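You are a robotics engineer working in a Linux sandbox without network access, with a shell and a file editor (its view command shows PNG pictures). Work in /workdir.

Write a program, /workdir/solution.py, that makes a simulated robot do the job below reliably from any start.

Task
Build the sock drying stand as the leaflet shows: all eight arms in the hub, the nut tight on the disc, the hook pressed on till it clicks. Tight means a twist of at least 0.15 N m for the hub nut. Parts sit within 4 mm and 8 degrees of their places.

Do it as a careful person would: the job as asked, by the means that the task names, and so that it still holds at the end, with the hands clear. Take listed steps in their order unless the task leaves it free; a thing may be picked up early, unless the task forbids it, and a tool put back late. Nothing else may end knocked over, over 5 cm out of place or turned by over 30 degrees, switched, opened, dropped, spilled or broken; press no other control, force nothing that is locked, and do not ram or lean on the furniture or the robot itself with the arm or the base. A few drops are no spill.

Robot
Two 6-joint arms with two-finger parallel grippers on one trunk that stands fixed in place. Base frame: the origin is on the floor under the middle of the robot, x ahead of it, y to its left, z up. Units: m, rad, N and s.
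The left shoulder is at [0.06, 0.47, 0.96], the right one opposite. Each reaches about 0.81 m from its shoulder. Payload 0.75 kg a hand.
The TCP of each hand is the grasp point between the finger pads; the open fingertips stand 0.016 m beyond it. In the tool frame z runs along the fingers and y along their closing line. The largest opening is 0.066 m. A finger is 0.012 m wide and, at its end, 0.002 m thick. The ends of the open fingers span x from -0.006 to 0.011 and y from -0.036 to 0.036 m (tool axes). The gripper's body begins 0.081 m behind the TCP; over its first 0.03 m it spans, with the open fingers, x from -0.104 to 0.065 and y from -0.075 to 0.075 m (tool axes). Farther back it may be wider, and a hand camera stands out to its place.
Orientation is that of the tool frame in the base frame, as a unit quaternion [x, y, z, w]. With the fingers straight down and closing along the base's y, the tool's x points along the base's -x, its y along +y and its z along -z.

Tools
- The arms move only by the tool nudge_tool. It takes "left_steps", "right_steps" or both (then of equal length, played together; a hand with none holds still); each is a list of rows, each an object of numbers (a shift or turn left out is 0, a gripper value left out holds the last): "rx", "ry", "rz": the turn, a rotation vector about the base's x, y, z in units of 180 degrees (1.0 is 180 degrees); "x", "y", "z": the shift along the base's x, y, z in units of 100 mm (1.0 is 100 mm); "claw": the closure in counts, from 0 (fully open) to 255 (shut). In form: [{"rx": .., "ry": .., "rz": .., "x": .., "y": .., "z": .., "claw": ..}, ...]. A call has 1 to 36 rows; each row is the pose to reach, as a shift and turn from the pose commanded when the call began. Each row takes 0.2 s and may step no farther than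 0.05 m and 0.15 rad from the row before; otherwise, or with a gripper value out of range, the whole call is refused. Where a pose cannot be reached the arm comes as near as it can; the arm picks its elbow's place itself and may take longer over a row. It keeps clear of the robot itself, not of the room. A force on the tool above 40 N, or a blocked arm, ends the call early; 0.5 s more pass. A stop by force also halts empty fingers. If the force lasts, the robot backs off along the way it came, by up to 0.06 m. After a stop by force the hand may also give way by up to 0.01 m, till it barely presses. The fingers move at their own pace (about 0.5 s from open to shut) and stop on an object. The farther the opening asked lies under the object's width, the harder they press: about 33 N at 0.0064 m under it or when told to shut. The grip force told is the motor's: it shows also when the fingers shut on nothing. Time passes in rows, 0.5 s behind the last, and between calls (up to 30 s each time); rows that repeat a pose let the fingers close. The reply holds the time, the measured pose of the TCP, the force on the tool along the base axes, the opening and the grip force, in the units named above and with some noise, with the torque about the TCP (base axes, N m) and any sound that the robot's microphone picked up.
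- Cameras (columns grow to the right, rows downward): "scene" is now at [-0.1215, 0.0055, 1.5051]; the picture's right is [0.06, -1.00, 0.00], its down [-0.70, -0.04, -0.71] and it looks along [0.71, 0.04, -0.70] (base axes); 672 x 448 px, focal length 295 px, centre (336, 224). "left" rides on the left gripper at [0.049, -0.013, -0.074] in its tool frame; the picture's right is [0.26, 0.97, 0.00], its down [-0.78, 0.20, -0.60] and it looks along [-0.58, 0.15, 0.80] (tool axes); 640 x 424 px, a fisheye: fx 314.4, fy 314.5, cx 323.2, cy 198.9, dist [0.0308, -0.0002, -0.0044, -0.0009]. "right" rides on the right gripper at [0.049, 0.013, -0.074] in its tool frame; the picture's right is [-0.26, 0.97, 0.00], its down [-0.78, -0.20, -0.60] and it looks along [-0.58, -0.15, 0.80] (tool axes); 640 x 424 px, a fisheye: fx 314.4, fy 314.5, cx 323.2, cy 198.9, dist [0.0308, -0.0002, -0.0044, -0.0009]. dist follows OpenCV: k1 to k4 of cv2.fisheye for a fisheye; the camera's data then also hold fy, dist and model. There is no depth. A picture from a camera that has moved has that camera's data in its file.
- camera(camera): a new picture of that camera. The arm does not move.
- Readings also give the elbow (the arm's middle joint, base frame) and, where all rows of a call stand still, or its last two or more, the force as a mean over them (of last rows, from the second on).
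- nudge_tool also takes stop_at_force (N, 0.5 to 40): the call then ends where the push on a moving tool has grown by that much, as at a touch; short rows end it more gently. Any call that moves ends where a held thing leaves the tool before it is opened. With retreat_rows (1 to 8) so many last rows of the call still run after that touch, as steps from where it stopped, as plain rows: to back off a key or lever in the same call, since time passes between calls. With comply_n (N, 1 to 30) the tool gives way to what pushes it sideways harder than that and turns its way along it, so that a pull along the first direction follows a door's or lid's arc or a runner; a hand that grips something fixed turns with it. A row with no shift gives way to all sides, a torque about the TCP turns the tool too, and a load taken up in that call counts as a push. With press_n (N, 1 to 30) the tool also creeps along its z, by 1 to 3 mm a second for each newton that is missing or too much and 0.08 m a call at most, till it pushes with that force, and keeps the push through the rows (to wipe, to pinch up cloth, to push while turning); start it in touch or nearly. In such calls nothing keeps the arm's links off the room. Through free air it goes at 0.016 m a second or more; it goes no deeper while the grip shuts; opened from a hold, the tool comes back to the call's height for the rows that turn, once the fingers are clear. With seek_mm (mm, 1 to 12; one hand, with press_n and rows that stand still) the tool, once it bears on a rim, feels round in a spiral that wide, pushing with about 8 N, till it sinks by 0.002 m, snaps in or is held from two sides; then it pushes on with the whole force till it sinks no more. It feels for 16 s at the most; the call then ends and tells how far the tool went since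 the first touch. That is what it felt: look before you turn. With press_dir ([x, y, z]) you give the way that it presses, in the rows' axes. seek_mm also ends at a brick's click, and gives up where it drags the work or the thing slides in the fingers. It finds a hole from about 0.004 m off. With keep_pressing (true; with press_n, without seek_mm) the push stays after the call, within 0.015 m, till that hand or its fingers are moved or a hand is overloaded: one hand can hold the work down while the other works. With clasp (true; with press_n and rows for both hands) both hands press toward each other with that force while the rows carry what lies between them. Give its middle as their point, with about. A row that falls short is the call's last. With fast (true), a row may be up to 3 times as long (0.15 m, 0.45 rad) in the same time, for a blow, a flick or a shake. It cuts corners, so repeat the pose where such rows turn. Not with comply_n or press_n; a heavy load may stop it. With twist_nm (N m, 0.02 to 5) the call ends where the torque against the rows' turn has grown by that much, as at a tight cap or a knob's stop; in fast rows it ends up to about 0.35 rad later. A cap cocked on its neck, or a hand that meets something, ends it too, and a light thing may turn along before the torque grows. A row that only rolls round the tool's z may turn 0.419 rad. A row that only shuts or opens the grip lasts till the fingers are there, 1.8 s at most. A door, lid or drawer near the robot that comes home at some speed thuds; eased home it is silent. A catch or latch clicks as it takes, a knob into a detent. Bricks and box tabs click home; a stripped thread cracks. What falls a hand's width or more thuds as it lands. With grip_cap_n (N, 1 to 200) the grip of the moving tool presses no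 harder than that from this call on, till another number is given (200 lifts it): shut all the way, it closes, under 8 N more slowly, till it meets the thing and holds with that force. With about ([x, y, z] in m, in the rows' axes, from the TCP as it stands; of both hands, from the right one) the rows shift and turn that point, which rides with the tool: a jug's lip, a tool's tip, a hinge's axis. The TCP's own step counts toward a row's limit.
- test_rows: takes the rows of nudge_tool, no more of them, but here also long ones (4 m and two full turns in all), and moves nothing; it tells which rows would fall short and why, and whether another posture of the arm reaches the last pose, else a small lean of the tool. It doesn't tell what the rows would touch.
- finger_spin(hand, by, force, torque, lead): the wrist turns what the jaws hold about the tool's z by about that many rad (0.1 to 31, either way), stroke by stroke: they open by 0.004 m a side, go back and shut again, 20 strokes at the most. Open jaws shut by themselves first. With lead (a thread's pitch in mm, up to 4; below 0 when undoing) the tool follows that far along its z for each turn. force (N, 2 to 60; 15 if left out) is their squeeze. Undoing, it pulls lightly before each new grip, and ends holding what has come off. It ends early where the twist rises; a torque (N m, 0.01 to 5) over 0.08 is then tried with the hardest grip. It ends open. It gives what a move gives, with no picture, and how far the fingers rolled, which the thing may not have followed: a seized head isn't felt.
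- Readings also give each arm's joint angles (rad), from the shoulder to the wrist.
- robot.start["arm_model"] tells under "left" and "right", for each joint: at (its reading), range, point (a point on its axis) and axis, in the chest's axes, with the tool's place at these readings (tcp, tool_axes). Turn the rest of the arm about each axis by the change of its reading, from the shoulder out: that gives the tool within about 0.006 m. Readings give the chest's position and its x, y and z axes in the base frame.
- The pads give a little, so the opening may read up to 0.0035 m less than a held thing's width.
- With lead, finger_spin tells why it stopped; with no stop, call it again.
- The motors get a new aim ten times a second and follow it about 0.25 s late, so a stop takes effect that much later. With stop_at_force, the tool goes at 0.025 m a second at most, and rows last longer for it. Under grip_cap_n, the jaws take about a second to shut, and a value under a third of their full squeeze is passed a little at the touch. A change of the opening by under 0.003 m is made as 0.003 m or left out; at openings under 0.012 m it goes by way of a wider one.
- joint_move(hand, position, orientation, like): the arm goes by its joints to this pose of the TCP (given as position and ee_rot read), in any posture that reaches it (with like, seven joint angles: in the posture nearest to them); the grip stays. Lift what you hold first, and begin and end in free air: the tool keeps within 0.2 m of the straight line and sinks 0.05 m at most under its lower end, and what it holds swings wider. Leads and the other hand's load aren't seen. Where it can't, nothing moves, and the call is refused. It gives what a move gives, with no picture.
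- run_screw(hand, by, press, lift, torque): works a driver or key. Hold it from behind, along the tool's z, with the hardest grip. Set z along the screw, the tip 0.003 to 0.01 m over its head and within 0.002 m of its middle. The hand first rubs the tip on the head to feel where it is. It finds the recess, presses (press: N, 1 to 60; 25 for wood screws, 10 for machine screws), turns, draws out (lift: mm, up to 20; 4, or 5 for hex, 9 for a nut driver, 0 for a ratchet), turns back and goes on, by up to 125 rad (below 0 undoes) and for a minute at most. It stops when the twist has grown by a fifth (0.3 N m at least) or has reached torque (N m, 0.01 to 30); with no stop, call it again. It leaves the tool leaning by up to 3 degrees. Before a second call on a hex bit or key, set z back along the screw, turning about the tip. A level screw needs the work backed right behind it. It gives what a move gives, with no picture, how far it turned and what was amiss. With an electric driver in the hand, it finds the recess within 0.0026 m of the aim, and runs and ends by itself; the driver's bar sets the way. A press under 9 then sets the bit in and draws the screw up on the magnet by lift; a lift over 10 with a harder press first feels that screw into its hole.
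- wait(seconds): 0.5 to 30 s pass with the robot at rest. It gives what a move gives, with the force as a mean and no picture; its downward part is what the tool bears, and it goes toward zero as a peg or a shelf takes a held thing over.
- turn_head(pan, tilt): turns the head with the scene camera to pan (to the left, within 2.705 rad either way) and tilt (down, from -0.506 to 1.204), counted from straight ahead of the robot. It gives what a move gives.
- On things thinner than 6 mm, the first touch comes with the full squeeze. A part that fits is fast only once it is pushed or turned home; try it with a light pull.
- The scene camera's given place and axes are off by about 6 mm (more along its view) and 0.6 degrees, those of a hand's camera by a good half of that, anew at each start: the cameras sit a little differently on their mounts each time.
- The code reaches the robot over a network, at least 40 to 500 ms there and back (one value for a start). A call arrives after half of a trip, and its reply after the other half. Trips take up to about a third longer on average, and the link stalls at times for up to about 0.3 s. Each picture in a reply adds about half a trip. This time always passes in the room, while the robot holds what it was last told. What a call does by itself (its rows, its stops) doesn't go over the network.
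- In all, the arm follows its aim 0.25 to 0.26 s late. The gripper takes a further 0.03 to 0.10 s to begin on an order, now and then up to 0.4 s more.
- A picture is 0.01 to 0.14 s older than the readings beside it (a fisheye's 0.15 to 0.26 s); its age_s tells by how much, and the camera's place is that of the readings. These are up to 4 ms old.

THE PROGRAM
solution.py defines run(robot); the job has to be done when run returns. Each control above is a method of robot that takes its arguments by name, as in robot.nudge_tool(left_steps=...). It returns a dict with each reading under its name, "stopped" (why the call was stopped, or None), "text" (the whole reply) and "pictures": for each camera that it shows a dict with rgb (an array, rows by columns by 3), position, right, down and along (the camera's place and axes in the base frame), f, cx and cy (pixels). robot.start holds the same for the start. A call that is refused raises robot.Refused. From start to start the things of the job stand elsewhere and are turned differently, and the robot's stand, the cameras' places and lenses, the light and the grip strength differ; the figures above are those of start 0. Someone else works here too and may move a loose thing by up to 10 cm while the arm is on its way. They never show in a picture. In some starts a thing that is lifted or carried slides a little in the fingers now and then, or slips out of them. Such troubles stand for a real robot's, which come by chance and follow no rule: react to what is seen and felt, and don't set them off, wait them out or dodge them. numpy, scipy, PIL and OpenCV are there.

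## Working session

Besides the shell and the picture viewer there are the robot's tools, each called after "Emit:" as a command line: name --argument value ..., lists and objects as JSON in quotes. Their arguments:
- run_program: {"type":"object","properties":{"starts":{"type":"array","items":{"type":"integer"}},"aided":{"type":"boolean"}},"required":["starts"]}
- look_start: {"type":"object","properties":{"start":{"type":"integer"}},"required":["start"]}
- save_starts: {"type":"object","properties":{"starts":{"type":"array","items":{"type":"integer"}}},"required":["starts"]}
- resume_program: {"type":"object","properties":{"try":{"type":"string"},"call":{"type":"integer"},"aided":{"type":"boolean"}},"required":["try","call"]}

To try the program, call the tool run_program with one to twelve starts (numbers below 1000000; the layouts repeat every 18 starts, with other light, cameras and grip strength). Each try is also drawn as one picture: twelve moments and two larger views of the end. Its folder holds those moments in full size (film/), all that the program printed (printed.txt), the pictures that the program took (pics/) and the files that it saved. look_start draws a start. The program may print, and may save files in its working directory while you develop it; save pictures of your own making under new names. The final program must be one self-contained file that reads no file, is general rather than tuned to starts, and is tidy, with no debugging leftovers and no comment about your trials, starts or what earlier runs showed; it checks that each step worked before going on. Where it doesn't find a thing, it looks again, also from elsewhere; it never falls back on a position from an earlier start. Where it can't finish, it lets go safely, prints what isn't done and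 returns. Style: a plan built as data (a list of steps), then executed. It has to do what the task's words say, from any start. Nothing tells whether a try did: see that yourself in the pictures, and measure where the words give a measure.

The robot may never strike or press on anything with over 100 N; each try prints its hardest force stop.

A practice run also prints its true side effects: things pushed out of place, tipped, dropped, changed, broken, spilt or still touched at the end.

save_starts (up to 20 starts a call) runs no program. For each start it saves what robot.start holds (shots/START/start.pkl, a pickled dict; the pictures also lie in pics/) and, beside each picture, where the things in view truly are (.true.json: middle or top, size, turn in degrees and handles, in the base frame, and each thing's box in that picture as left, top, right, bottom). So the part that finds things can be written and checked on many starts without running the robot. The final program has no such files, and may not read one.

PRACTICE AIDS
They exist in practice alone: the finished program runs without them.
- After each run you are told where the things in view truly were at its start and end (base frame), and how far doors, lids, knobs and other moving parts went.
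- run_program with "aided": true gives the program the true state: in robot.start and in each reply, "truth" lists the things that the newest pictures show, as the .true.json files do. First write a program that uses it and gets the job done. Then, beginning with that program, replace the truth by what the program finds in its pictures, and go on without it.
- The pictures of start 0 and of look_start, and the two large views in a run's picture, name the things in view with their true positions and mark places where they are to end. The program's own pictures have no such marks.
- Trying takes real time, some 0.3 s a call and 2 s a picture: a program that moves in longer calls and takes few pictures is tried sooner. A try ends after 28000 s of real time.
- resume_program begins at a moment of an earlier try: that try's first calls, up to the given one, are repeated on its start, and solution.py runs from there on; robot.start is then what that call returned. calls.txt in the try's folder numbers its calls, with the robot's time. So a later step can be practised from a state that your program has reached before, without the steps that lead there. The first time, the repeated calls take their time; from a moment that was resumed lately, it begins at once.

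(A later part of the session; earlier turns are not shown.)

```bash
cd /workdir && cat src/50_robot.py; cat build.sh; cat dev/resume.py dev/layouts.py | head -80
```

```text
# ---------------------------------------------------------------- the robot

OPEN = 0.066
STIFFNESS = np.array([100.0, 260, 260, 40, 80, 28])
IDLE_FRICTION = np.array([0.42, 0.4, 0.5, 0.09, 0.18, 0.12])
LOAD_FRICTION = np.array([0, 0.57, 0.55, 0, 0.1, 0])


class Arm:
    """One arm. Joint angles and tool poses are the true ones, as far as the calibration knows them."""

    def __init__(self, rig, side):
        self.rig, self.side = rig, side
        start = rig.readings
        model = start["arm_model"][side]
        self.sign = np.array([1 if axis == "y" else np.sign(model["axis"][0][2]) for axis, _ in CHAIN])
        self.limits = np.delete(model["range"], 2, 0) + [0.04, -0.04]
        self.limits[2, 0], self.limits[4, 0] = 0.38, 0.25
        self.shoulder_read = pose(np.round(np.add(start["chest position"], model["point"][1]), 2))
        self.mount_read = inverse(self.tool_read()) @ View(side, start["pictures"][side]).read
        self.aim = self.offset = np.zeros(6)
        self.calibrate(np.zeros(18))
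        self.way, self.trim = np.zeros(6), np.zeros(6)
        self.in_step = self.by_joints = False
        self.held = self.hold = self.width = None

    def calibrate(self, errors):
        self.aim, self.offset = self.aim + errors[:6] - self.offset, errors[:6]
        self.mount = nudged(self.mount_read, errors[6:12])
        self.shoulder = nudged(self.shoulder_read, errors[12:])

    def reading(self, name):
        return np.array(self.rig.readings[f"{self.side}_{name}"], float)

    def tool_read(self):
        return pose(self.reading("position"), Rotation.from_quat(self.reading("ee_rot")).as_matrix())

    def joints(self):
        """The joint angles, made finer by the reading of the tool's position."""
        q = np.delete(self.reading("joint angles"), 2) * self.sign
        where = forward(self.shoulder_read, q)[0][:3, 3]
        J = jacobian(self.shoulder_read, q, where)[:3]
        return q + J.T @ np.linalg.solve(J @ J.T + 0.02 * np.eye(3), self.reading("position") - where) + self.offset

    def tool(self, q=None):
        return forward(self.shoulder, self.joints() if q is None else q)[0]

    def opening(self):
        return float(self.reading("gripper_width"))

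    def has_slipped(self):
        return self.held and (self.width is None or abs(self.opening() - self.width) > 3 * MM)

    def solve(self, T):
        """Joint angles for a tool pose, or None where it is out of reach or near a singular posture."""
        q = backward(self.shoulder, T)
        return q if self.margin(q) >= 0 else None

    def reach(self, T):
        q = self.solve(T)
        if q is None:
            raise Failure(f"the {self.side} arm cannot reach there")
        return q

    def margin(self, q):
        """How far the nearest joint is from its limit."""
        return np.minimum(q - self.offset - self.limits[:, 0], self.limits[:, 1] - q + self.offset).min(-1)

    def strain(self, T):
        """How awkward tool poses are: about 0 if easy, 1 near a limit or stretched, infinite beyond or folded up."""
        q = backward(self.shoulder, T)
        margin, elbow = self.margin(q), q[..., 2]
        cost = np.exp(np.minimum(0.1 - margin, 1) / 0.12) + 2 * np.maximum(1.25 - elbow, 0) ** 2
        return np.where((margin > 0.04) & (elbow < 2.75), cost, np.inf)

    def sag(self, q):
        """How far each joint comes to rest from its aim under the arm's own weight."""
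        T, points, _ = forward(self.shoulder, q)
        weights = ((points[4], 3.2, 3), (apply(T, [0, 0, -0.1]), 5.8, 5))
        torque = sum(-weight * jacobian(self.shoulder, q, point)[2] * (np.arange(6) < bearers)
                     for point, weight, bearers in weights)
        return torque / STIFFNESS

    def flex(self, q, force):
        """How far each joint's aim has to lie beyond it for the tool to exert this force."""
        return force @ jacobian(self.shoulder, q, self.tool(q)[:3, 3])[:3] / STIFFNESS

    def dead_band(self, q):
        """How far each joint trails its aim through friction, which grows with the load."""
        return IDLE_FRICTION / STIFFNESS + LOAD_FRICTION * np.abs(self.sag(q))

    def bodies(self, q=None, opening=None):
        """The fingers, the palm, the forearm and the upper arm."""
        q = self.joints() if q is None else q
        T, points, _ = forward(self.shoulder, q)
        upper = self.shoulder @ turn("z", q[0]) @ turn("y", q[1])
        forearm = pose(points[4], (upper @ turn("y", q[2]))[:3, :3])
        hand = hand_bodies(T, self.opening() if opening is None else opening)
        return hand + [(FOREARM_LINK, forearm), (UPPER_LINK, upper)]

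    def hop(self, aim):
        """Sets the aim by the joints, which is more exact than rows are."""
        T = forward(self.shoulder_read, aim - self.offset)[0]
        reply = self.rig.call("joint_move", hand=self.side, position=T[:3, 3].tolist(),
                              orientation=Rotation.from_matrix(T[:3, :3]).as_quat().tolist(),
                              like=np.insert((aim - self.offset) * self.sign, 2, 0).tolist())
        self.aim, self.in_step, self.by_joints = aim, True, True
        if reply["stopped"]:
            self.lose_step()
            raise Failure(reply["stopped"])

    def jump(self, q):
        self.hop(q - self.sag(q))

    def play(self, aims, speed=0.2, opening=None):
        """Moves the aim through these joint angles."""
        path = [self.aim]
        for aim in aims:
            start = path[-1]
            for count in itertools.count(int(np.abs(aim - start).max() / 0.2) + 1):
                piece = np.linspace(start, aim, count + 1)
                tools = [self.tool(q) for q in piece]
                steps = np.array([between(a, b) for a, b in zip(tools, tools[1:])]).reshape(-1, 2, 3)
                if np.all(np.linalg.norm(steps, axis=2) <= [0.2 * speed, 0.145]):
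                    break
            path.extend(piece[1:])
        path += path[-1:] * np.searchsorted([0.003, 0.015], np.linalg.norm(steps[-1], axis=1) @ [1, 0.1])
        for first in range(1, len(path), 36):
            begin = forward(self.shoulder_read, self.aim - self.offset)[0]
            steps = [between(begin, forward(self.shoulder_read, q - self.offset)[0]) for q in path[first:first + 36]]
            rows = [dict(zip(("x", "y", "z", "rx", "ry", "rz"), np.r_[s[:3] * 10, s[3:] / np.pi].tolist()))
                    for s in steps]
            if opening is not None:
                rows[0]["claw"] = round(255 * (1 - min(opening, OPEN) / OPEN))
            reply = self.rig.call("nudge_tool", **{self.side + "_steps": rows})
            self.aim, self.by_joints = path[first + len(rows) - 1], False
            if reply["stopped"] or any(words in reply["text"] for words in ("out of reach", "would meet")):
                self.lose_step()
                raise Failure(reply["stopped"] or f"the {self.side} arm fell short")

    def lose_step(self):
        """After a stop the robot aims at where it stood, which is known only roughly."""
        self.aim, self.in_step, self.by_joints = self.joints(), False, False

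    def aims(self, path, force=None):
        """The aims that draw the joints along this path against friction and weight, and add a force at the tool."""
        aims, last = [], self.joints()
        for q in path:
            moves = np.abs(q - last) > 0.0012
            self.way, last = np.where(moves, np.sign(q - last), self.way), np.where(moves, q, last)
            aims.append(q - self.sag(q) + self.way * self.dead_band(q) + self.trim)
            if force is not None:
                aims[-1] += self.flex(q, force)
        return aims

    def straight(self, T):
        """Joint angles along the straight line to a tool pose."""
        start = self.tool()
        step = between(start, T)
        count = int(max(np.linalg.norm(step[:3]) / 0.02, np.linalg.norm(step[3:]) / 0.12)) + 1
        return [self.reach(nudged(start, step * (k + 1) / count)) for k in range(count)]

    def glide(self, T, speed=0.12, force=None):
        self.play(self.aims(self.straight(T), force), speed)

    def press(self, T, push, speed):
        """Goes straight to a pose and then bears down on what is there."""
        path = self.straight(T)
        self.play(self.aims(path) + self.aims(path[-1:], -push * UP), speed)

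    def sink(self, depth):
        """Lowers the tool by up to this depth, till it comes down on something."""
        start, sunk, before = self.tool(), 0.0, -np.inf
        while before + 0.8 * MM < sunk < depth:
            self.hop(*self.aims([self.reach(shift(z=-sunk - 4 * MM) @ start)]))
            sunk, before = start[2, 3] - self.tool()[2, 3], sunk

    def settle(self, T, slack, point=(0, 0, 0), tries=6):
        """Brings a point of the tool within slack (sideways, in height, in turn) of its place at T.

        Where the tool meets something, it stays just over that."""
        trim = self.trim
        if not self.by_joints:
            self.hop(*self.aims([self.reach(T)]))
        for _ in range(tries):
            miss = between(self.tool() @ pose(point), T @ pose(point)) / np.repeat(slack, [2, 1, 3])
            if max(np.linalg.norm(miss[:2]), abs(miss[2]), np.linalg.norm(miss[3:])) < 1 or self.is_blocked():
                break
            self.correct(T, slack, point)
        self.trim = self.lag()
        if self.is_blocked():
            dbg('      touched', self.reading('ft_force'), fmt(self.trim * 1e3, '%.0f'))
            self.trim = trim
            self.hop(*self.aims([self.reach(shift(z=1.5 * MM) @ self.tool())]))
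        dbg('      settled', _, fmt(between(self.tool() @ pose(point), T @ pose(point)) * 1e3), '| trim', fmt(self.trim * 1e3, '%.0f'))

    def lag(self):
        """How far the aim lies from where weight and friction alone would put it."""
        q = self.joints()
        return self.aim - (q - self.sag(q) + self.way * self.dead_band(q))

    def is_blocked(self):
        return self.reading("ft_force")[2] > 9 or np.abs(self.lag()).max() > 0.024

    def correct(self, T, slack, point):
        """One small move toward T: the one with the least expected miss, as a joint that turns back lands less surely."""
        q, scale, options = self.joints(), 1 / np.repeat(slack, [2, 1, 3]), []
        here = self.tool(q) @ pose(point)
        miss, J = scale * between(here, T @ pose(point)), scale[:, None] * jacobian(self.shoulder, q, here[:3, 3])
        for used in itertools.product((0, 1), repeat=3):
            free = J * (used + (1, 1, 1))
            move = np.linalg.solve(free.T @ free + 10 * np.eye(6), free.T @ miss)
            scatter = np.where(move * self.way < 0, 0.3 * self.dead_band(q), 0.0007) * (move != 0)
            options.append((np.sum((J @ move - miss) ** 2) + np.sum((J * scatter) ** 2), move))
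        self.trim = self.lag()
        self.hop(*self.aims([q + min(options, key=lambda option: option[0])[1]]))

    def relax(self, opening=None):
        """Takes all strain out of the arm where it stands."""
        self.way = np.zeros(6)
        self.play(self.aims([self.joints()]), opening=opening)

    def grip(self, opening):
        self.play([self.aim], opening=opening)


class Rig:
    """The robot: its latest readings, its two arms and its cameras."""

    def __init__(self, robot):
        self.robot, self.readings = robot, robot.start
        self.arms = {side: Arm(self, side) for side in ("left", "right")}
        self.head_mount, self.sounds = np.eye(4), ""
        self.whites = {camera: np.ones(3) for camera in robot.start["pictures"]}

    def call(self, name, **arguments):
        try:
            reply = getattr(self.robot, name)(**arguments)
        except self.robot.Refused as refusal:
            raise Failure(f"{name} was refused: {refusal}") from refusal
        if "left_position" in reply:
            self.readings = reply
        self.sounds += str(reply.get("heard", ""))
        return reply

    def camera_pose(self, view):
        if view.camera == "scene":
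            return view.read @ self.head_mount
        arm = self.arms[view.camera]
        return arm.tool(view.joints + arm.offset) @ arm.mount

    def look(self, camera):
        view = View(camera, self.call("camera", camera=camera)["pictures"][camera])
        for arm in self.arms.values():
            q = arm.joints()
            if arm.side == camera:
                exact = backward(arm.shoulder_read, view.read @ inverse(arm.mount_read))
                if np.abs(exact + arm.offset - q).max() < 0.05:
                    q = exact + arm.offset
                view.joints, view.tool = q - arm.offset, arm.tool(q)
                view.screens += [(shape, T, 0.8 * MM) for shape, T in hand_bodies(view.tool, arm.opening() + 3.6 * MM)[:2]]
            else:
                view.screens += [(shape, T, 2 * MM) for shape, T in arm.bodies(q, arm.opening() + 4 * MM)]
        view.pose, view.white = self.camera_pose(view), self.whites[camera]
        return view

    def calibrate(self, views):
        """Finds the joints' offsets and how the arms and cameras sit, from pictures of a room at rest."""
        def camera_poses(errors):
            self.head_mount = nudged(np.eye(4), errors[:6])
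            for arm, own in zip(self.arms.values(), errors[6:].reshape(2, -1)):
                arm.calibrate(own)
            return [self.camera_pose(view) for view in views]

        spread = np.repeat([8 * MM, 0.01] + [0.02, 0.04, 3 * MM, 0.006, 2 * MM, 0.005] * 2, 3)
        errors, agreeing = bundle_adjust(feature_tracks(views), camera_poses, spread)
        for view, T in zip(views, camera_poses(errors)):
            moved = T @ inverse(view.pose)
            view.screens = [(shape, moved @ U, margin) for shape, U, margin in view.screens]
            view.pose = T
        return agreeing


#!/bin/sh
cd /workdir
if [ -n "$1" ]; then cat src/*.py dev/log.py "$@" > solution.py; else cat src/*.py | grep -v '^ *dbg(' > solution.py; fi
python3 -m py_compile solution.py
import sys,pickle,zlib,base64,glob,os
run,name=sys.argv[1:3]; d=sorted(glob.glob(f'/workdir/runs/{run}*'))[0]
P=pickle.load(open(d+'/log.pkl','rb')); S=P['dump']['marks'][name]
base=int(open(d+'/calls.txt').read().strip().split('\n')[-1].split()[0])-len(P['log'])
open('/workdir/dev/state.py','w').write('RESUME=%r\nFROM=%r\n'%(base64.b64encode(zlib.compress(pickle.dumps(S))).decode(),name)); print(os.path.basename(d),'call',S['call']+base)
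exec(open('/workdir/dev/lib.py').read())
NAMES={'sock stand foot':FOOT,'square pole':POLE,'sock stand hub':HUB,'peg arm':PEG_ARM,'locking disc':DISC,'hub nut':NUT,'sock stand hook':HOOK,'arm board':RACK,'hub board':BOARD,'sock stand leaflet':LEAFLET}
def true_things(n):
    out=[]
    for f in sorted(glob.glob(f'/workdir/shots/{n}/pics/*.true.json'))[::-1]:
        for t in json.load(open(f))['things']:
            if not any(t['name']==o['name'] and t['centre']==o['centre'] for o in out): out.append(t)
    return out
def layout(n,cls=None):
    class R: start=pickle.load(open(f'/workdir/shots/{n}/start.pkl','rb')); Refused=KeyError
    w=(cls or Builder)(R); b=w.bench; T=true_things(n)
    for t in T:
        k=NAMES.get(t['name'])
        if not k: continue
        th=next(x for x in b.things if x.kind is k and x.pose is None); R_=turn('z',t['yaw']*DEG)
        if k in (RACK,BOARD,LEAFLET): th.pose=tp(t)
        else: th.pose=pose(t['centre'])@R_@turn('x',t['tilt']*DEG if t['tilt']>30 else 0)@pose(-k.shape.ball[0])
    b.height=b.the(FOOT).pose[2,3]
    if b.the(BOARD).pose is None and b.the(POLE).pose is not None: b.the(BOARD).pose=b.the(POLE).pose@inverse(CUP)
    if b.the(RACK).pose is None: b.the(RACK).pose=[x for x in b.things if x.kind is PEG_ARM][0].pose@inverse(RACK_SLOTS[0])
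    f=f'/tmp/rim{n}.npy'
    if not os.path.exists(f):
        v=View('scene',R.start['pictures']['scene'])
        for a in w.arms: v.screens+=[(s,U,0.004) for s,U in a.bodies()]
        try: np.save(f,Relief([v]).table_top(b.height,b.the(FOOT).middle))
        except Exception as e: print(n,e); np.save(f,np.array([[.3,-.7],[.3,.6],[.9,.6],[.9,-.7]]))
    rim=np.load(f); b.rim=ConvexHull(rim).equations; b.rimpts=rim
    return w
def topdown(w,extra=(),s=330):
    im=np.full((int(0.95*s),int(1.3*s),3),255,np.uint8); P=lambda p:np.c_[(0.65-np.array(p)[...,1].ravel())*s,(0.95-np.array(p)[...,0].ravel())*s].astype(np.int32)
    cv2.polylines(im,[P(w.bench.rimpts)],True,(0,0,0))
    for sh,T in w.bench.bodies(): cv2.polylines(im,[cv2.convexHull(P(apply(T,sh.corners)))],True,(0,0,255))
    for sh,T in extra: cv2.polylines(im,[cv2.convexHull(P(apply(T,sh.corners)))],True,(255,0,0))
    for a in w.arms: cv2.circle(im,tuple(P(a.shoulder[:3,3])[0].tolist()),int(0.55*s),(0,180,0))
    return im
```

```bash
cd /workdir && cat dev/lib.py | head -90; cat dev/replay.py; cat d.sh; cat dev/sub.py; sed -n 195,232p runs/051_start87/calls.txt | tr '\n' ';'; ls runs/051_start87/pics | tail -50 | tr '\n' ' '
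```

```text
import glob,pickle,time,sys,json,os
for _f in sorted(glob.glob('/workdir/src/*.py')): exec(compile(open(_f).read(),_f,'exec'))
np.set_printoptions(precision=4, suppress=True, linewidth=180)
fmt=lambda v,k='%5.1f':' '.join(k%x for x in np.ravel(v))
WH={c:np.array([1.04,1.01,0.95]) for c in ('scene','left','right')}
def load(run):
    d=pickle.load(open(sorted(glob.glob(f'/workdir/runs/{run}/log.pkl'))[0],'rb')); V=[]
    for x in d['views']:
        v=View.__new__(View); v.__dict__.update(x); v.rgb=cv2.imdecode(np.frombuffer(x['rgb'],np.uint8),1); v.screens=[]; WH[v.camera][:]=x.get('white',[1.04,1.01,0.95]); v.white=WH[v.camera]; v.stray=0.002 if v.camera=='scene' else 0.0005
        for side,(T,w) in zip(('left','right'),v.hands):
            if side==v.camera:
                v.tool=v.pose@inverse(d['dump']['cal'][side][1]); v.screens+=[(s,U,0.0008) for s,U in hand_bodies(v.tool,w)[:2]]
            else: v.screens+=[(s,U,0.002) for s,U in hand_bodies(T,w)]
        V.append(v)
    return d['log'],V,d['dump']
def sheet(ims,cols,path='/tmp/m.png'):
    h=max(i.shape[0] for i in ims); w=max(i.shape[1] for i in ims); M=np.zeros((h*((len(ims)-1)//cols+1),w*cols,3),np.uint8)
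    for k,i in enumerate(ims): M[h*(k//cols):h*(k//cols)+i.shape[0],w*(k%cols):w*(k%cols)+i.shape[1]]=i
    cv2.imwrite(path,M[...,::-1])
def crop(v,p,size,out=480,up=UP):
    """pinhole look-at crop of width size (m) at point p; returns image and projector"""
    eye=v.pose[:3,3]; z=unit(p-eye); d=np.linalg.norm(p-eye)
    if abs(z@up)>0.995: up=-v.pose[:3,1]
    x=unit(np.cross(z,up)); y=np.cross(z,x)
    g=(np.arange(out)-(out-1)/2)/out*size
    P=p+g[None,:,None]*x+g[:,None,None]*y
    uv=v.project(P).astype(np.float32)
    im=cv2.remap(v.rgb,uv[...,0],uv[...,1],cv2.INTER_CUBIC)
    def pr(Q):
        L=(Q-eye)@np.c_[x,y,z]; return L[...,:2]/L[...,2:]*d/size*out+(out-1)/2
    return im,pr
def tr(V,name,i=0,k=31): return ([t for t in V[k].truth if t['name']==name] or [t for v in V for t in v.truth or [] if t['name']==name])[i]
def tp(t): return pose([*t['centre'][:2],t['foot_top_z'][0]])@turn('z',t['yaw']*DEG)
def load_old(run):
    d=pickle.load(open(f'/workdir/runs/{run}/log.pkl','rb'))
    class R: start=d[0][2]; Refused=KeyError
    rig=Rig(R); V=[]
    if '17' in run:
        rig.arms['left'].calibrate(np.r_[32,-11,2.5,-60,41,15,-0.9,1.8,-2.4,7,-1,0,np.zeros(6)]*1e-3)
        rig.arms['right'].calibrate(np.r_[-2,-6,2,39,-25,-39,-3.8,0.1,4.2,3,3,-1,np.zeros(6)]*1e-3)
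    for name,kw,rep,_ in d[1:]:
        if name=='camera':
            R.camera=lambda camera,rep=rep: rep
            v=rig.look(kw['camera']); v.truth=rep.get('truth'); v.n=len(V); v.hands=[(a.tool(),a.opening()) for a in rig.arms.values()]; V.append(v)
        elif 'left_position' in rep: rig.readings=rep
    return V
def overlay(v,shape,T,size=None,out=400,p=None,screens=(),label=''):
    c,r=shape.ball; p=apply(T,c) if p is None else p
    im,pr=crop(v,p,size or 2.2*r,out); P=Probe(shape,T,v,screens,4)
    if P.count:
        h,_=P.match(np.zeros(6),1.0)
        for q,hh in zip(pr(P.points),h): cv2.circle(im,tuple(int(x) for x in q*16),16,(0,0,255) if hh>0.3 else (255,0,0),-1,cv2.LINE_AA,4)
    cv2.putText(im,f'{v.n}{v.camera[0]} {label}',(5,20),0,0.6,(255,0,255),1); return im
def measure(build,par,free,sets,rounds=6,stray=0.0007):
    """sets: list of [T, views]"""
    par=dict(par)
    for it in range(rounds):
        S=build(**par); Ds=[build(**{**par,k:par[k]+1e-4}).edges for k in free]; n=len(free); blur=[2,1.5,1.2,1,0.8,0.8,0.8,0.8][it]
        H=np.eye(n)/3.0**2; g=np.zeros(n); back=[]
        for s in sets:
            T,views=s[:2]; m=6+3*len(views); A=np.zeros((n+m,n+m)); b=np.zeros(n+m)
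            A[n:,n:]=np.diag(np.r_[[0.01]*3,[0.05]*3,[stray]*(m-6)]**-2.)
            if len(s)==2: s.append(np.zeros((len(views),6)))
            b[n+6:]=-s[2][:,:3].ravel()/stray**2
            for k,v in enumerate(views):
                Tk=nudged(T,s[2][k]); P=Probe(S,Tk,v,(),8)
                if not P.count: continue
                h,miss=P.match(np.zeros(6),blur); eye=apply(inverse(Tk),v.pose[:3,3]); J=np.zeros((P.count,n+m)); o=outline(S.edges[P.samples],eye)
                for j,E in enumerate(Ds): J[:,j]=np.sum((outline(E[P.samples],eye)-o)@T[:3,:3].T*P.by_step[:,:3],1)*1e4
                J[:,n:n+6]=P.by_step; J[:,n+6+3*k:n+9+3*k]=P.by_step[:,:3]; w=P.weight*h/(h+0.25)/blur**2
                A+=J.T*w@J; b+=J.T*w@miss
            L=np.linalg.inv(A[n:,n:]); H+=A[:n,:n]-A[:n,n:]@L@A[n:,:n]; g+=b[:n]-A[:n,n:]@L@b[n:]; back.append((L@b[n:],L@A[n:,:n]))
        d=np.linalg.solve(H,g)
        for k,x in zip(free,d): par[k]+=x
        for s,(u,W) in zip(sets,back):
            e=u-W@d; s[0]=nudged(s[0],e[:6]); s[2][:,:3]+=e[6:].reshape(-1,3)
    print('  '+'  '.join(f'{k}={par[k]:.2f}±{e:.2f}' for k,e in zip(free,np.sqrt(np.diag(np.linalg.inv(H))))))
    return par
def near(V,p,dmax=0.25):
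    return sorted([v for v in V if np.linalg.norm(p-v.pose[:3,3])<dmax and v.shows(v.project(p),25) and not hidden(p[None],v.pose[:3,3],v.screens,0.004)[0]],key=lambda v:np.linalg.norm(p-v.pose[:3,3]))
import copy
def seen_from(v,T):
    w,back=copy.copy(v),inverse(T); w.pose=back@v.pose; w.screens=[(s,back@U,m) for s,U,m in v.screens]; return w
View.seen_from=seen_from
def dbg(*a):
    if VERBOSE: print(*a)
VERBOSE=True
def note(*a): return ''
def plot(sets,title='',size=(400,300),lines=False):
    im=np.full((size[1],size[0],3),255,np.uint8); A=np.vstack([np.c_[x,y] for x,y in sets if len(x)]); lo,hi=A.min(0),A.max(0); pad=(hi-lo)*0.08+1e-9; lo-=pad; hi+=pad
# replay(run) -> builder + views from the pics/ of a final-form run (needs shots/START/start.pkl)
exec(open('/workdir/dev/lib.py').read())
def replay(run, upto=31, more=()):
    S=pickle.load(open(f'/workdir/shots/{run.split("start")[1]}/start.pkl','rb'))
    files=sorted(glob.glob(f'/workdir/runs/{run}/pics/*.json'),key=lambda f:int(os.path.basename(f).split('_')[0]))[3:]
    class R: start=dict(S); Refused=KeyError
    w=Builder(R)
    def put(a,q):
        T=forward(a.shoulder_read,q)[0]
        w.rig.readings.update({f'{a.side}_position':T[:3,3],f'{a.side}_joint angles':np.insert(q*a.sign,2,0),f'{a.side}_ee_rot':Rotation.from_matrix(T[:3,:3]).as_quat()})
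    def view(k):
        f=files[k]; cam=f.split('_')[-1][:-5]; P=json.load(open(f)); P['rgb']=cv2.imread(f[:-4]+'png')[...,::-1]
        for a in w.arms:
            put(a, backward(a.shoulder_read, View(cam,P).read@inverse(a.mount_read)) if a.side==cam else a.solve(beside_shoulder(a,*PARKED))-a.offset)
        R.camera=lambda camera: {'pictures':{cam:P}}
        v=w.rig.look(cam); v.n=k; v.file=os.path.basename(f); return v
    V=[view(k) for k in range(31)]
    cache=f'/workdir/runs/{run}/cal.pkl'
    if os.path.exists(cache):
        got=pickle.load(open(cache,'rb')); g=globals(); keep=g['bundle_adjust'],g['feature_tracks']
        g['bundle_adjust']=lambda *a:got; g['feature_tracks']=lambda v:0
        w.rig.calibrate(V); g['bundle_adjust'],g['feature_tracks']=keep
    else:
        g=globals(); keep=g['bundle_adjust']
        def ba(*a):
            r=keep(*a); pickle.dump(r,open(cache,'wb')); return r
        g['bundle_adjust']=ba; print(w.rig.calibrate(V)); g['bundle_adjust']=keep
    return w,V,view,files
#!/bin/sh
# d.sh [run glob] [grep -v pattern]
f=$(ls -d /workdir/runs/${1:-*} | tail -1); echo $f; grep -Ev '^    |^  File.*(run|experiment|lambda.)$' $f/dbg.txt | grep -Ev "${2:-XXXX}" | cut -c1-190 | sed 's/  */ /g'
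import re,glob
def find(part): return [f for f in sorted(glob.glob('/workdir/src/*.py')) if part in f][0]
def sub(part,old,new):
    f=find(part); s=open(f).read(); assert s.count(old)==1,(s.count(old),old[:80]); open(f,'w').write(s.replace(old,new))
def put(part,name,new):
    """replace def/class `name` (with its decorators) by new text"""
    f=find(part); L=open(f).read().split('\n'); ks=[i for i,l in enumerate(L) if re.match(r'\s*(def|class) %s\b'%name,l)]; assert len(ks)==1,(name,ks)
    a=k=ks[0]; ind=len(L[k])-len(L[k].lstrip())
    while L[a-1].strip().startswith('@'): a-=1
    b=k+1
    while b<len(L) and (not L[b].strip() or len(L[b])-len(L[b].lstrip())>ind): b+=1
    while not L[b-1].strip(): b-=1
    if not new: b+=1 if ind else 2
    L[a:b]=new.strip('\n').split('\n') if new else []; open(f,'w').write('\n'.join(L))
195 329.7 s nudge_tool;196 330.7 s nudge_tool;197 331.9 s nudge_tool;198 333.5 s nudge_tool;199 333.6 s camera;200 333.7 s camera;201 338.3 s nudge_tool;202 342.0 s nudge_tool;203 342.0 s camera;204 343.6 s nudge_tool;205 344.4 s joint_move;206 345.6 s nudge_tool;207 346.4 s joint_move;208 347.4 s nudge_tool;209 350.0 s nudge_tool;210 353.6 s nudge_tool;211 354.4 s joint_move;212 355.1 s nudge_tool;213 357.4 s nudge_tool;214 357.5 s camera;215 360.6 s nudge_tool;216 360.7 s camera;217 365.1 s nudge_tool;218 365.2 s camera;219 372.2 s nudge_tool;220 378.3 s nudge_tool;221 378.4 s camera;222 381.1 s nudge_tool;223 381.2 s camera;224 383.3 s nudge_tool;225 383.4 s camera;226 387.5 s nudge_tool;227 387.5 s camera;228 392.8 s nudge_tool;229 392.9 s camera;230 395.1 s nudge_tool;231 395.2 s camera;232 398.3 s nudge_tool;272_right.json 272_right.png 275_right.json 275_right.png 277_right.json 277_right.png 279_right.json 279_right.png 281_right.json 281_right.png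 283_right.json 283_right.png 285_right.json 285_right.png 287_right.json 287_right.png 290_right.json 290_right.png 292_right.json 292_right.png 294_right.json 294_right.png 296_right.json 296_right.png 298_right.json 298_right.png 300_right.json 300_right.png 302_right.json 302_right.png 305_right.json 305_right.png 307_right.json 307_right.png 309_right.json 309_right.png 311_right.json 311_right.png 313_right.json 313_right.png 315_right.json 315_right.png 317_right.json 317_right.png 320_right.json 320_right.png 322_right.json 322_right.png 324_right.json 324_right.png 
```

```bash
cd /workdir && grep -c "" /dev/null; for f in runs/*/dbg.txt; do grep -B2 "PRINT Trouble.*left the tool" $f | grep -v TEXT | cut -c1-130 | sed "s#^#$(basename $(dirname $f)) #" | grep -v -- "--$" | grep -v PRINT; done | sed 's/  */ /g' | cut -c1-110; echo; grep -h "slipped\|left the tool" runs/04[08]*/printed.txt runs/051*/printed.txt | cut -c1-100
```

```text
0
028_start2 [140 v43 248s] travel right [0, 9, 1] 0.88 0.47 1.24 0.51 1.28 1.80 room 30 18
029_start1 [277 v71 510s] shut 0.0069 31.1 0.4 -0.7 0.2 -1.5 -6.3 -3.3
029_start14 [144 v43 242s] shut 0.0568 32.8 -0.8 -0.4 -0.4 -0.1 1.6 -1.4
029_start2 [345 v89 581s] shut 0.0068 33.1 -0.7 -0.1 -1.3 -2.9 3.7 -1.3
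030_start9 [257 v69 443s] shut 0.0068 33.3 0.4 -0.2 -0.5 -1.1 -3.2 -1.3
031_start28 [303 v85 532s] shut 0.0068 30.2 0.4 0.5 -0.6 11.4 -9.2 1.1
031_start31 [258 v68 537s] shut 0.0069 33.3 -0.5 0.4 -1.2 -1.4 0.2 -1.0
031_start31 [274 v72 567s] shut 0.0069 32.5 -1.4 -0.8 -0.5 -1.7 5.6 -1.1
032_start31 [270 v73 538s] shut 0.0069 33.1 -0.7 -0.1 -1.5 4.7 0.9 1.0
032_start45 [90 v33 164s] shut 0.015 23.4 -0.8 -0.3 -1.0 -1.3 0.2 0.2
032_start49 [301 v80 474s] shut 0.0069 30.0 0.5 -0.4 -0.7 2.9 -0.1 -2.1
033_start42 [1181 v317 2539s] travel right [0, 1] -0.52 -0.38 1.82 0.00 1.70 0.00 room 10 30 1
035_start50 [102 v38 209s] refit foot m 0.51 s 276 -0.3 -0.5 3.7 1.4 -0.0 -7.5 
038_start54 [358 v94 700s] shut 0.007 23.5 -0.9 -1.4 0.5 0.3 2.0 -2.5
038_start54 [650 v130 1218s] travel right [0, 25, 1] 0.76 0.57 1.28 1.35 0.86 -1.67 room 22 18 1
038_start55 [282 v71 480s] shut 0.0068 33.0 0.1 0.0 0.1 3.0 -0.5 0.3
039_start61 [370 v92 569s] shut 0.007 33.6 0.1 0.4 0.4 1.5 -0.4 0.5
039_start62 [130 v41 211s] travel right [0, 1] 1.24 0.19 1.34 -0.60 1.24 -2.08 room 30 30 1
039_start65 [640 v127 1168s] roll 10 0.14 4.3 5.0 -0.4 0.026 [-5.6 9.5 2. ]
039_start65 [663 v128 1201s] roll 4 0.07 -3.2 1.7 0.5 0.026 [-0.1 -0.8 0.8]
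047_start1031 [309 v83 593s] shut 0.007 24.6 -0.2 -0.2 0.5 3.3 2.0 -3.7

Trouble with 'nut tight on the disc': stopped (left hand): the held thing left the tool; the command
Trouble with 'nut tight on the disc': stopped (left hand): the held thing left the tool; the command
Trouble with 'nut tight on the disc': stopped (left hand): the held thing left the tool; the command
Trouble with 'nut tight on the disc': stopped (left hand): the held thing left the tool; the command
Trouble with 'arm 4 into the hub': stopped in row 10 (left hand): the held thing left the tool; the 
The arm has slipped.
Trouble with 'arm 4 into the hub': stopped in row 10 (left hand): the held thing left the tool; the 
The arm has slipped.
Trouble with 'arm 2 into the hub': stopped in row 13 (left hand): the held thing left the tool; the 
The arm has slipped.
```

```bash
cd /workdir && cat src/40_search.py; sed -n '/^PALM/,$p;/^FINGER/p' src/15_shapes.py; grep -n "FINGER\|PALM" src/*.py | cut -c1-160
```

```text
# ---------------------------------------------------------------- searching the table

CELL, LAYER = 3 * MM, 6 * MM
WORK_AREA = np.array([[0.15, -0.72], [0.93, 0.66]])
PAIRS = np.triu_indices(3)


def screened(view, screens, step=8):
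    """Which pixels show nothing of the table, since they lie outside the lens or on one of the screens."""
    rows, columns = view.rgb.shape[:2]
    pixels = np.stack(np.meshgrid(np.arange(columns // step), np.arange(rows // step)), -1) * step + (step - 1) / 2
    far = apply(view.pose, 2 * view.rays(pixels)).reshape(-1, 3)
    blind = hidden(far, view.pose[:3, 3], screens, 3 * MM).reshape(pixels.shape[:2]) | ~view.shows(pixels)
    return cv2.resize(blind.astype(np.float32), (columns, rows)) > 0.2


def edge_directions(view):
    """A picture at half size of which directions in space the edges allow, and of where it shows the room."""
    x, y = (1e-4 * slope.astype(np.float32) for slope in view.slopes)
    xx, xy, yy = (cv2.GaussianBlur((a * b).mean(2), (0, 0), 1.3)[::2, ::2] for a, b in ((x, x), (x, y), (y, y)))
    clear = ~screened(view, view.screens)[::2, ::2]
    strength = clear * np.hypot(xx - yy, 2 * xy) / (xx + yy + FAINT ** 2)
    angle = np.arctan2(2 * xy, xx - yy) / 2
    pixels = 2.0 * np.stack(np.meshgrid(*map(np.arange, xx.shape[::-1])), -1)
    ray = view.rays(pixels) @ view.pose[:3, :3].T
    across = unit(view.rays(pixels + np.stack([np.cos(angle), np.sin(angle)], -1)) @ view.pose[:3, :3].T - ray)
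    along = np.cross(ray, across)
    i, j = PAIRS
    tensor = strength[..., None] * (along[..., i] * along[..., j] - across[..., i] * across[..., j])
    return tensor[..., :3].astype(np.float32), np.dstack([tensor[..., 3:], clear]).astype(np.float32)


def template(shape, count=70):
    """Some of the edge samples that are seen from above: points and directions."""
    samples = []
    for eye in circle(0.2, 0.33, 5) + shape.ball[0]:
        points = outline(shape.edges, eye)
        samples.append(np.c_[points, shape.edges[:, 3:6]][~shape.blocks(points, eye, -0.15 * MM)])
    samples = np.vstack(samples)
    return np.random.default_rng(0).permutation(samples[samples[:, 2] < 0.16])[:count]


class Relief:
    """The edges that the views agree on, in level layers over an area."""

    def __init__(self, views, area=WORK_AREA):
        self.views, self.origin = views, area[0]
        self.size = np.ceil((area[1] - area[0]) / CELL / 4).astype(int) * 4
        self.cells = np.stack(np.meshgrid(*map(np.arange, self.size), indexing="ij"), -1) * CELL + self.origin
        self.pictures = [edge_directions(view) for view in views]
        self.layers, self.explained, self.on_table = {}, np.zeros((0, 3)), np.ones(self.size, bool)

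    def overlays(self, z):
        """For each view: the pixel of each cell at this height, and how well the view resolves it."""
        x, y = ((np.arange(-1, n // 4 + 1) * 4 + 1.5) * CELL + start for n, start in zip(self.size, self.origin))
        points = np.stack(np.broadcast_arrays(x[:, None], y, z), -1)
        for view in self.views:
            distance = np.linalg.norm(points - view.pose[:3, 3], axis=2)
            coarse = np.dstack([view.project(points), np.minimum(0.3 / distance, 1) ** 2]).astype(np.float32)
            fine = cv2.resize(coarse, None, fx=4, fy=4)[4:-4, 4:-4]
            yield fine[..., :2].copy(), fine[..., 2:]

    def layer(self, number):
        if number not in self.layers:
            total = 0
            for halves, (pixels, weight) in zip(self.pictures, self.overlays(number * LAYER)):
                total += weight * np.dstack([cv2.remap(half, pixels / 2, None, cv2.INTER_LINEAR) for half in halves])
            self.layers[number] = total[..., :6] / (total[..., 6:] + 0.08)
            self.erase(number, self.explained)
        return self.layers[number]

    def erase(self, number, points):
        marks = np.zeros(self.size + 2, np.uint8)
        cells = (points[np.abs(points[:, 2] - number * LAYER) < 2.5 * LAYER, :2] - self.origin) / CELL
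        marks[tuple(np.clip(np.rint(cells).astype(int) + 1, 0, self.size + 1).T)] = 1
        self.layers[number][cv2.dilate(marks[1:-1, 1:-1], np.ones((5, 5), np.uint8)) > 0] *= 0.2

    def explain(self, shape, T):
        """Takes out the edges of a thing that has been found."""
        points = apply(T, shape.edges[:, :3])
        self.explained = np.vstack([self.explained, points])
        for number in self.layers:
            self.erase(number, points)

    def rate(self, samples, T):
        """How well a template at this pose, shifted to each cell, matches the edges."""
        rating = np.zeros(self.size, np.float32)
        cells = np.rint(apply(T, samples[:, :3]) / [CELL, CELL, LAYER]).astype(int)
        for (i, j, k), direction in zip(cells, samples[:, 3:] @ T[:3, :3].T):
            form = (np.outer(direction, direction) * (2 - np.eye(3)))[PAIRS].astype(np.float32)
            here, there = (tuple(slice(max(0, s * d), max(0, n + s * d)) for d, n in zip((i, j), self.size))
                           for s in (-1, 1))
            rating[here] += self.layer(int(k))[there] @ form
        return rating * self.on_table / len(samples)

    def guesses(self, kind, rest, heights, places=3, each=3):
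        """Likely poses of a thing that rests this way at one of these heights: a few at each of a few places."""
        period = 2 * np.pi / (max(kind.sides, 1) if rest[2, 2] > 0.99 else 1)
        turns = int(period * min(kind.shape.ball[1], 0.1) / (6 * MM)) + 2 if kind.sides else 1
        samples, peaks, groups = template(kind.shape.at(rest)), [], []
        for z, yaw in itertools.product(heights, np.arange(turns) * period / turns):
            rating = self.rate(samples, shift(z=z) @ turn("z", yaw))
            for _ in range(places):
                _, best, _, cell = cv2.minMaxLoc(rating)
                peaks.append((best, self.origin + CELL * np.array(cell[::-1]), z, yaw))
                cv2.circle(rating, cell, 8, -1, -1)
        for _, where, z, yaw in sorted(peaks, key=lambda peak: -peak[0]):
            if len(groups) < places and all(np.linalg.norm(where - centre) >= 0.024 for centre, _ in groups):
                groups.append((where, []))
            for centre, yaws in groups:
                apart = all(abs(wrapped(yaw - other, period)) > period / 5 for other in yaws)
                if np.linalg.norm(where - centre) < 0.024 and len(yaws) < each and apart:
                    yaws.append(yaw)
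                    yield shift(*where, z) @ turn("z", yaw) @ rest

    def table_top(self, z, spot):
        """The outline of the table, by the colour that it has around this spot."""
        votes, total = np.zeros(self.size), np.zeros(self.size)
        ring = np.abs(np.linalg.norm(self.cells - spot[:2], axis=2) - 0.13) < 0.04
        for view, (pixels, weight) in zip(self.views, self.overlays(z)):
            colour = np.log(cv2.remap(cv2.blur(view.rgb, (3, 3)), pixels, None, cv2.INTER_LINEAR) + 10.0)
            seen = cv2.remap(1 - screened(view, view.screens).astype(np.uint8), pixels, None, cv2.INTER_NEAREST) > 0
            if (seen & ring).sum() > 0.3 * ring.sum():
                change = colour - np.median(colour[seen & ring], 0)
                votes += weight[..., 0] * seen * (change.std(2) < 0.07) * (change.mean(2) > -0.45)
                total += weight[..., 0] * seen
        bare = cv2.morphologyEx((votes > 0.6 * total).astype(np.uint8), cv2.MORPH_OPEN, np.ones((7, 7), np.uint8))
        patches = cv2.connectedComponents(bare)[1]
        points = self.cells[patches == np.bincount(patches[bare > 0]).argmax()]
        return points[ConvexHull(points).vertices]


def best_views(views, point, count=7):
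    """The nearest views that show this point."""
    showing = [view for view in views if view.shows(view.project(point), 15)
               and not hidden(point[None], view.pose[:3, 3], view.screens)[0]]
    return sorted(showing, key=lambda view: np.linalg.norm(view.pose[:3, 3] - point))[:count]


def colours(kind, T, view, screens=()):
    """The colours in which a view shows the thing's first solid."""
    hull = kind.shape.hulls[0]
    points = apply(T, np.random.default_rng(0).dirichlet(np.full(len(hull), 3 / len(hull)), 40) @ hull)
    pixels = view.project(points)
    seen = view.shows(pixels) & ~hidden(points, view.pose[:3, 3], view.screens + list(screens))
    return view.rgb[tuple(np.rint(pixels[seen]).astype(int).T[::-1])]


def is_teal(rgb, white):
    red, green, blue = np.moveaxis(rgb / white, -1, 0)
    return (green > 1.18 * red + 5) & (blue > 1.11 * red)


def teal_share(kind, T, views, screens):
    """How much of the thing looks teal. Where little of it is seen, it has the benefit of the doubt."""
    marks = [is_teal(colours(kind, T, view, screens), view.white) for view in views]
    return np.concatenate(marks + [np.full(4, kind.teal)]).mean()


def evenness(shape, T, views, screens):
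    """From 0, where only one side of the shape lies on edges, as it would on any straight line, to 1."""
    weaker, both = 0.0, 1e-9
    for probe in (Probe(shape, T, view, screens, 4) for view in views):
        if probe.count > 5:
            offsets, found = probe.pixels - probe.pixels.mean(0), probe.weight * probe.match(np.zeros(6), 0.8)[0]
            side = offsets @ np.linalg.svd(offsets, full_matrices=False)[2][1] > 0
            weaker, both = weaker + min(found[side].sum(), found[~side].sum()), both + found.sum()
    return 2 * weaker / both


def fallen_arm_guesses(relief, height, others):
    """Likely poses of an arm that lies anyhow: along the longest teal streak that the other things do not explain."""
    steps = [np.arange(0, extent, 4 * MM) for extent in (*relief.size * CELL, 0.23)]
    points = np.stack(np.meshgrid(*steps), -1).reshape(-1, 3) + [*relief.origin, height + 3 * MM]
    known = [(shape, T, 0) for shape, T in others if shape in (PEG_ARM.shape, NUT.shape)]
    votes = np.zeros(len(points))
    for view in relief.views:
        marks = np.where(is_teal(view.rgb, view.white), 1, -0.7) * ~screened(view, view.screens) * ~screened(view, known, 2)
        pixels = view.project(points)
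        seen = view.shows(pixels)
        votes[seen] += marks[tuple(np.rint(pixels[seen]).astype(int).T[::-1])]
    points = points[votes > max(1.5, 0.6 * votes.max())]
    if len(points) < 25:
        return []
    streaks = [points[(np.linalg.norm(np.cross(points - a, unit(b - a)), axis=1) < 8 * MM)
                      & (np.linalg.norm(points - (a + b) / 2, axis=1) < 0.08 * (np.linalg.norm(b - a) > 0.02))]
               for a, b in np.random.default_rng(0).choice(points, (300, 2))]
    streak = max(streaks + [points[:3]], key=len)
    middle = streak.mean(0)
    axes = np.linalg.svd(streak - middle, full_matrices=False)[2].T
    lengthwise = pose(middle, axes * np.linalg.det(axes))
    poses = [lengthwise @ turn("z", end) @ turn("x", roll * DEG) @ shift(-along * MM, 0, -7 * MM)
             for end in (0, np.pi) for roll in range(0, 360, 15) for along in range(36, 85, 8)]
    poses = [T for T in poses if apply(T, PEG_ARM.shape.corners)[:, 2].min() > height - 0.01]
    return ranked(PEG_ARM.shape, poses, best_views(relief.views, middle, 4), [(*body, 0) for body in others])[:8]


def search(kind, relief, heights, others):
    """The best fit of a thing that rests somewhere in the relief, clear of the other things."""
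    screens = [(shape, T, -0.5 * MM) for shape, T in others]
    middle, radius = kind.shape.ball
    lean = min(0.1, 0.1 * (0.04 / radius) ** 2)
    spread, tries = [3 * MM] * 3 + [lean, lean, 5 * MM / radius if kind.sides else 0.001], 3
    best, guesses = Fit(None), itertools.chain(*(relief.guesses(kind, rest, heights) for rest in kind.rests))
    if kind is POLE:
        spread, tries = [8 * MM] * 3 + [0.08, 0.08, 0.12], 8
    if kind is PEG_ARM:
        spread, guesses = [4 * MM] * 3 + [0.1] * 3, fallen_arm_guesses(relief, heights[0], others)
    for T in guesses:
        if clearance([(kind.shape, T)], others, 0) < -9.5 * MM:
            continue
        views = best_views(relief.views, apply(T, middle))
        found = fit(kind.shape, T, spread, views, screens, tries=tries)
        if (found.merit > best.merit and found.support > 600 * radius
                and (kind is FOOT or (teal_share(kind, found.pose, views, screens) > 0.5) == kind.teal)
                and evenness(kind.shape, found.pose, views, screens) > 0.4):
            best = found
    return best


def look_alike(kind, T, views, screens):
    """The best fit among the poses that look much like T: slid along the thing's length, or turned about its axis."""
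    changes = [np.eye(4)]
    if kind in (PEG_ARM, POLE):
        changes += [pose(np.eye(3)[2 * (kind is POLE)] * slide * MM) for slide in range(-60, 61, 3)]
    if kind.sides > 1:
        changes += [turn("z", angle * DEG) for angle in range(-180 // kind.sides, 180 // kind.sides, 5)]
    likely = ranked(kind.shape, [T @ change for change in changes], views, screens)[:3]
    return max((fit(kind.shape, T, [1.5 * MM] * 3 + [0.04] * 3, views, screens, tries=1) for T in likely),
               key=lambda found: found.merit)


FINGER = (prism(rectangle(-4, 7.5, 0, 2, 16), rectangle(-11, 20, 0, 18, -42))
PALM = (block(-32, 32, -75, 75, -125, -81) + block(-104, -32, -32, 32, -150, -81)
        + block(32, 65, -32, 32, -115, -66) + block(-35, 35, -35, 35, -225, -125))
FOREARM_LINK = block(-35, 35, -35, 35, -300, 30)
UPPER_LINK = block(-30, 45, -45, 45, 0, 335)


def hand_bodies(tool, opening):
    return [(FINGER, tool @ shift(y=opening / 2)), (OTHER_FINGER, tool @ shift(y=-opening / 2)), (PALM, tool)]


src/15_shapes.py:140:FINGER = (prism(rectangle(-4, 7.5, 0, 2, 16), rectangle(-11, 20, 0, 18, -42))
src/15_shapes.py:143:OTHER_FINGER = FINGER.at(np.diag([1.0, -1, 1, 1]))
src/15_shapes.py:144:PALM = (block(-32, 32, -75, 75, -125, -81) + block(-104, -32, -32, 32, -150, -81)
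src/15_shapes.py:151:    return [(FINGER, tool @ shift(y=opening / 2)), (OTHER_FINGER, tool @ shift(y=-opening / 2)), (PALM, tool)]
src/65_handling.py:62:        low = (tools[..., 2, :3] @ PALM.corners.T).min(-1) + tools[..., 2, 3] < mover.bench.height + 6 * MM
```

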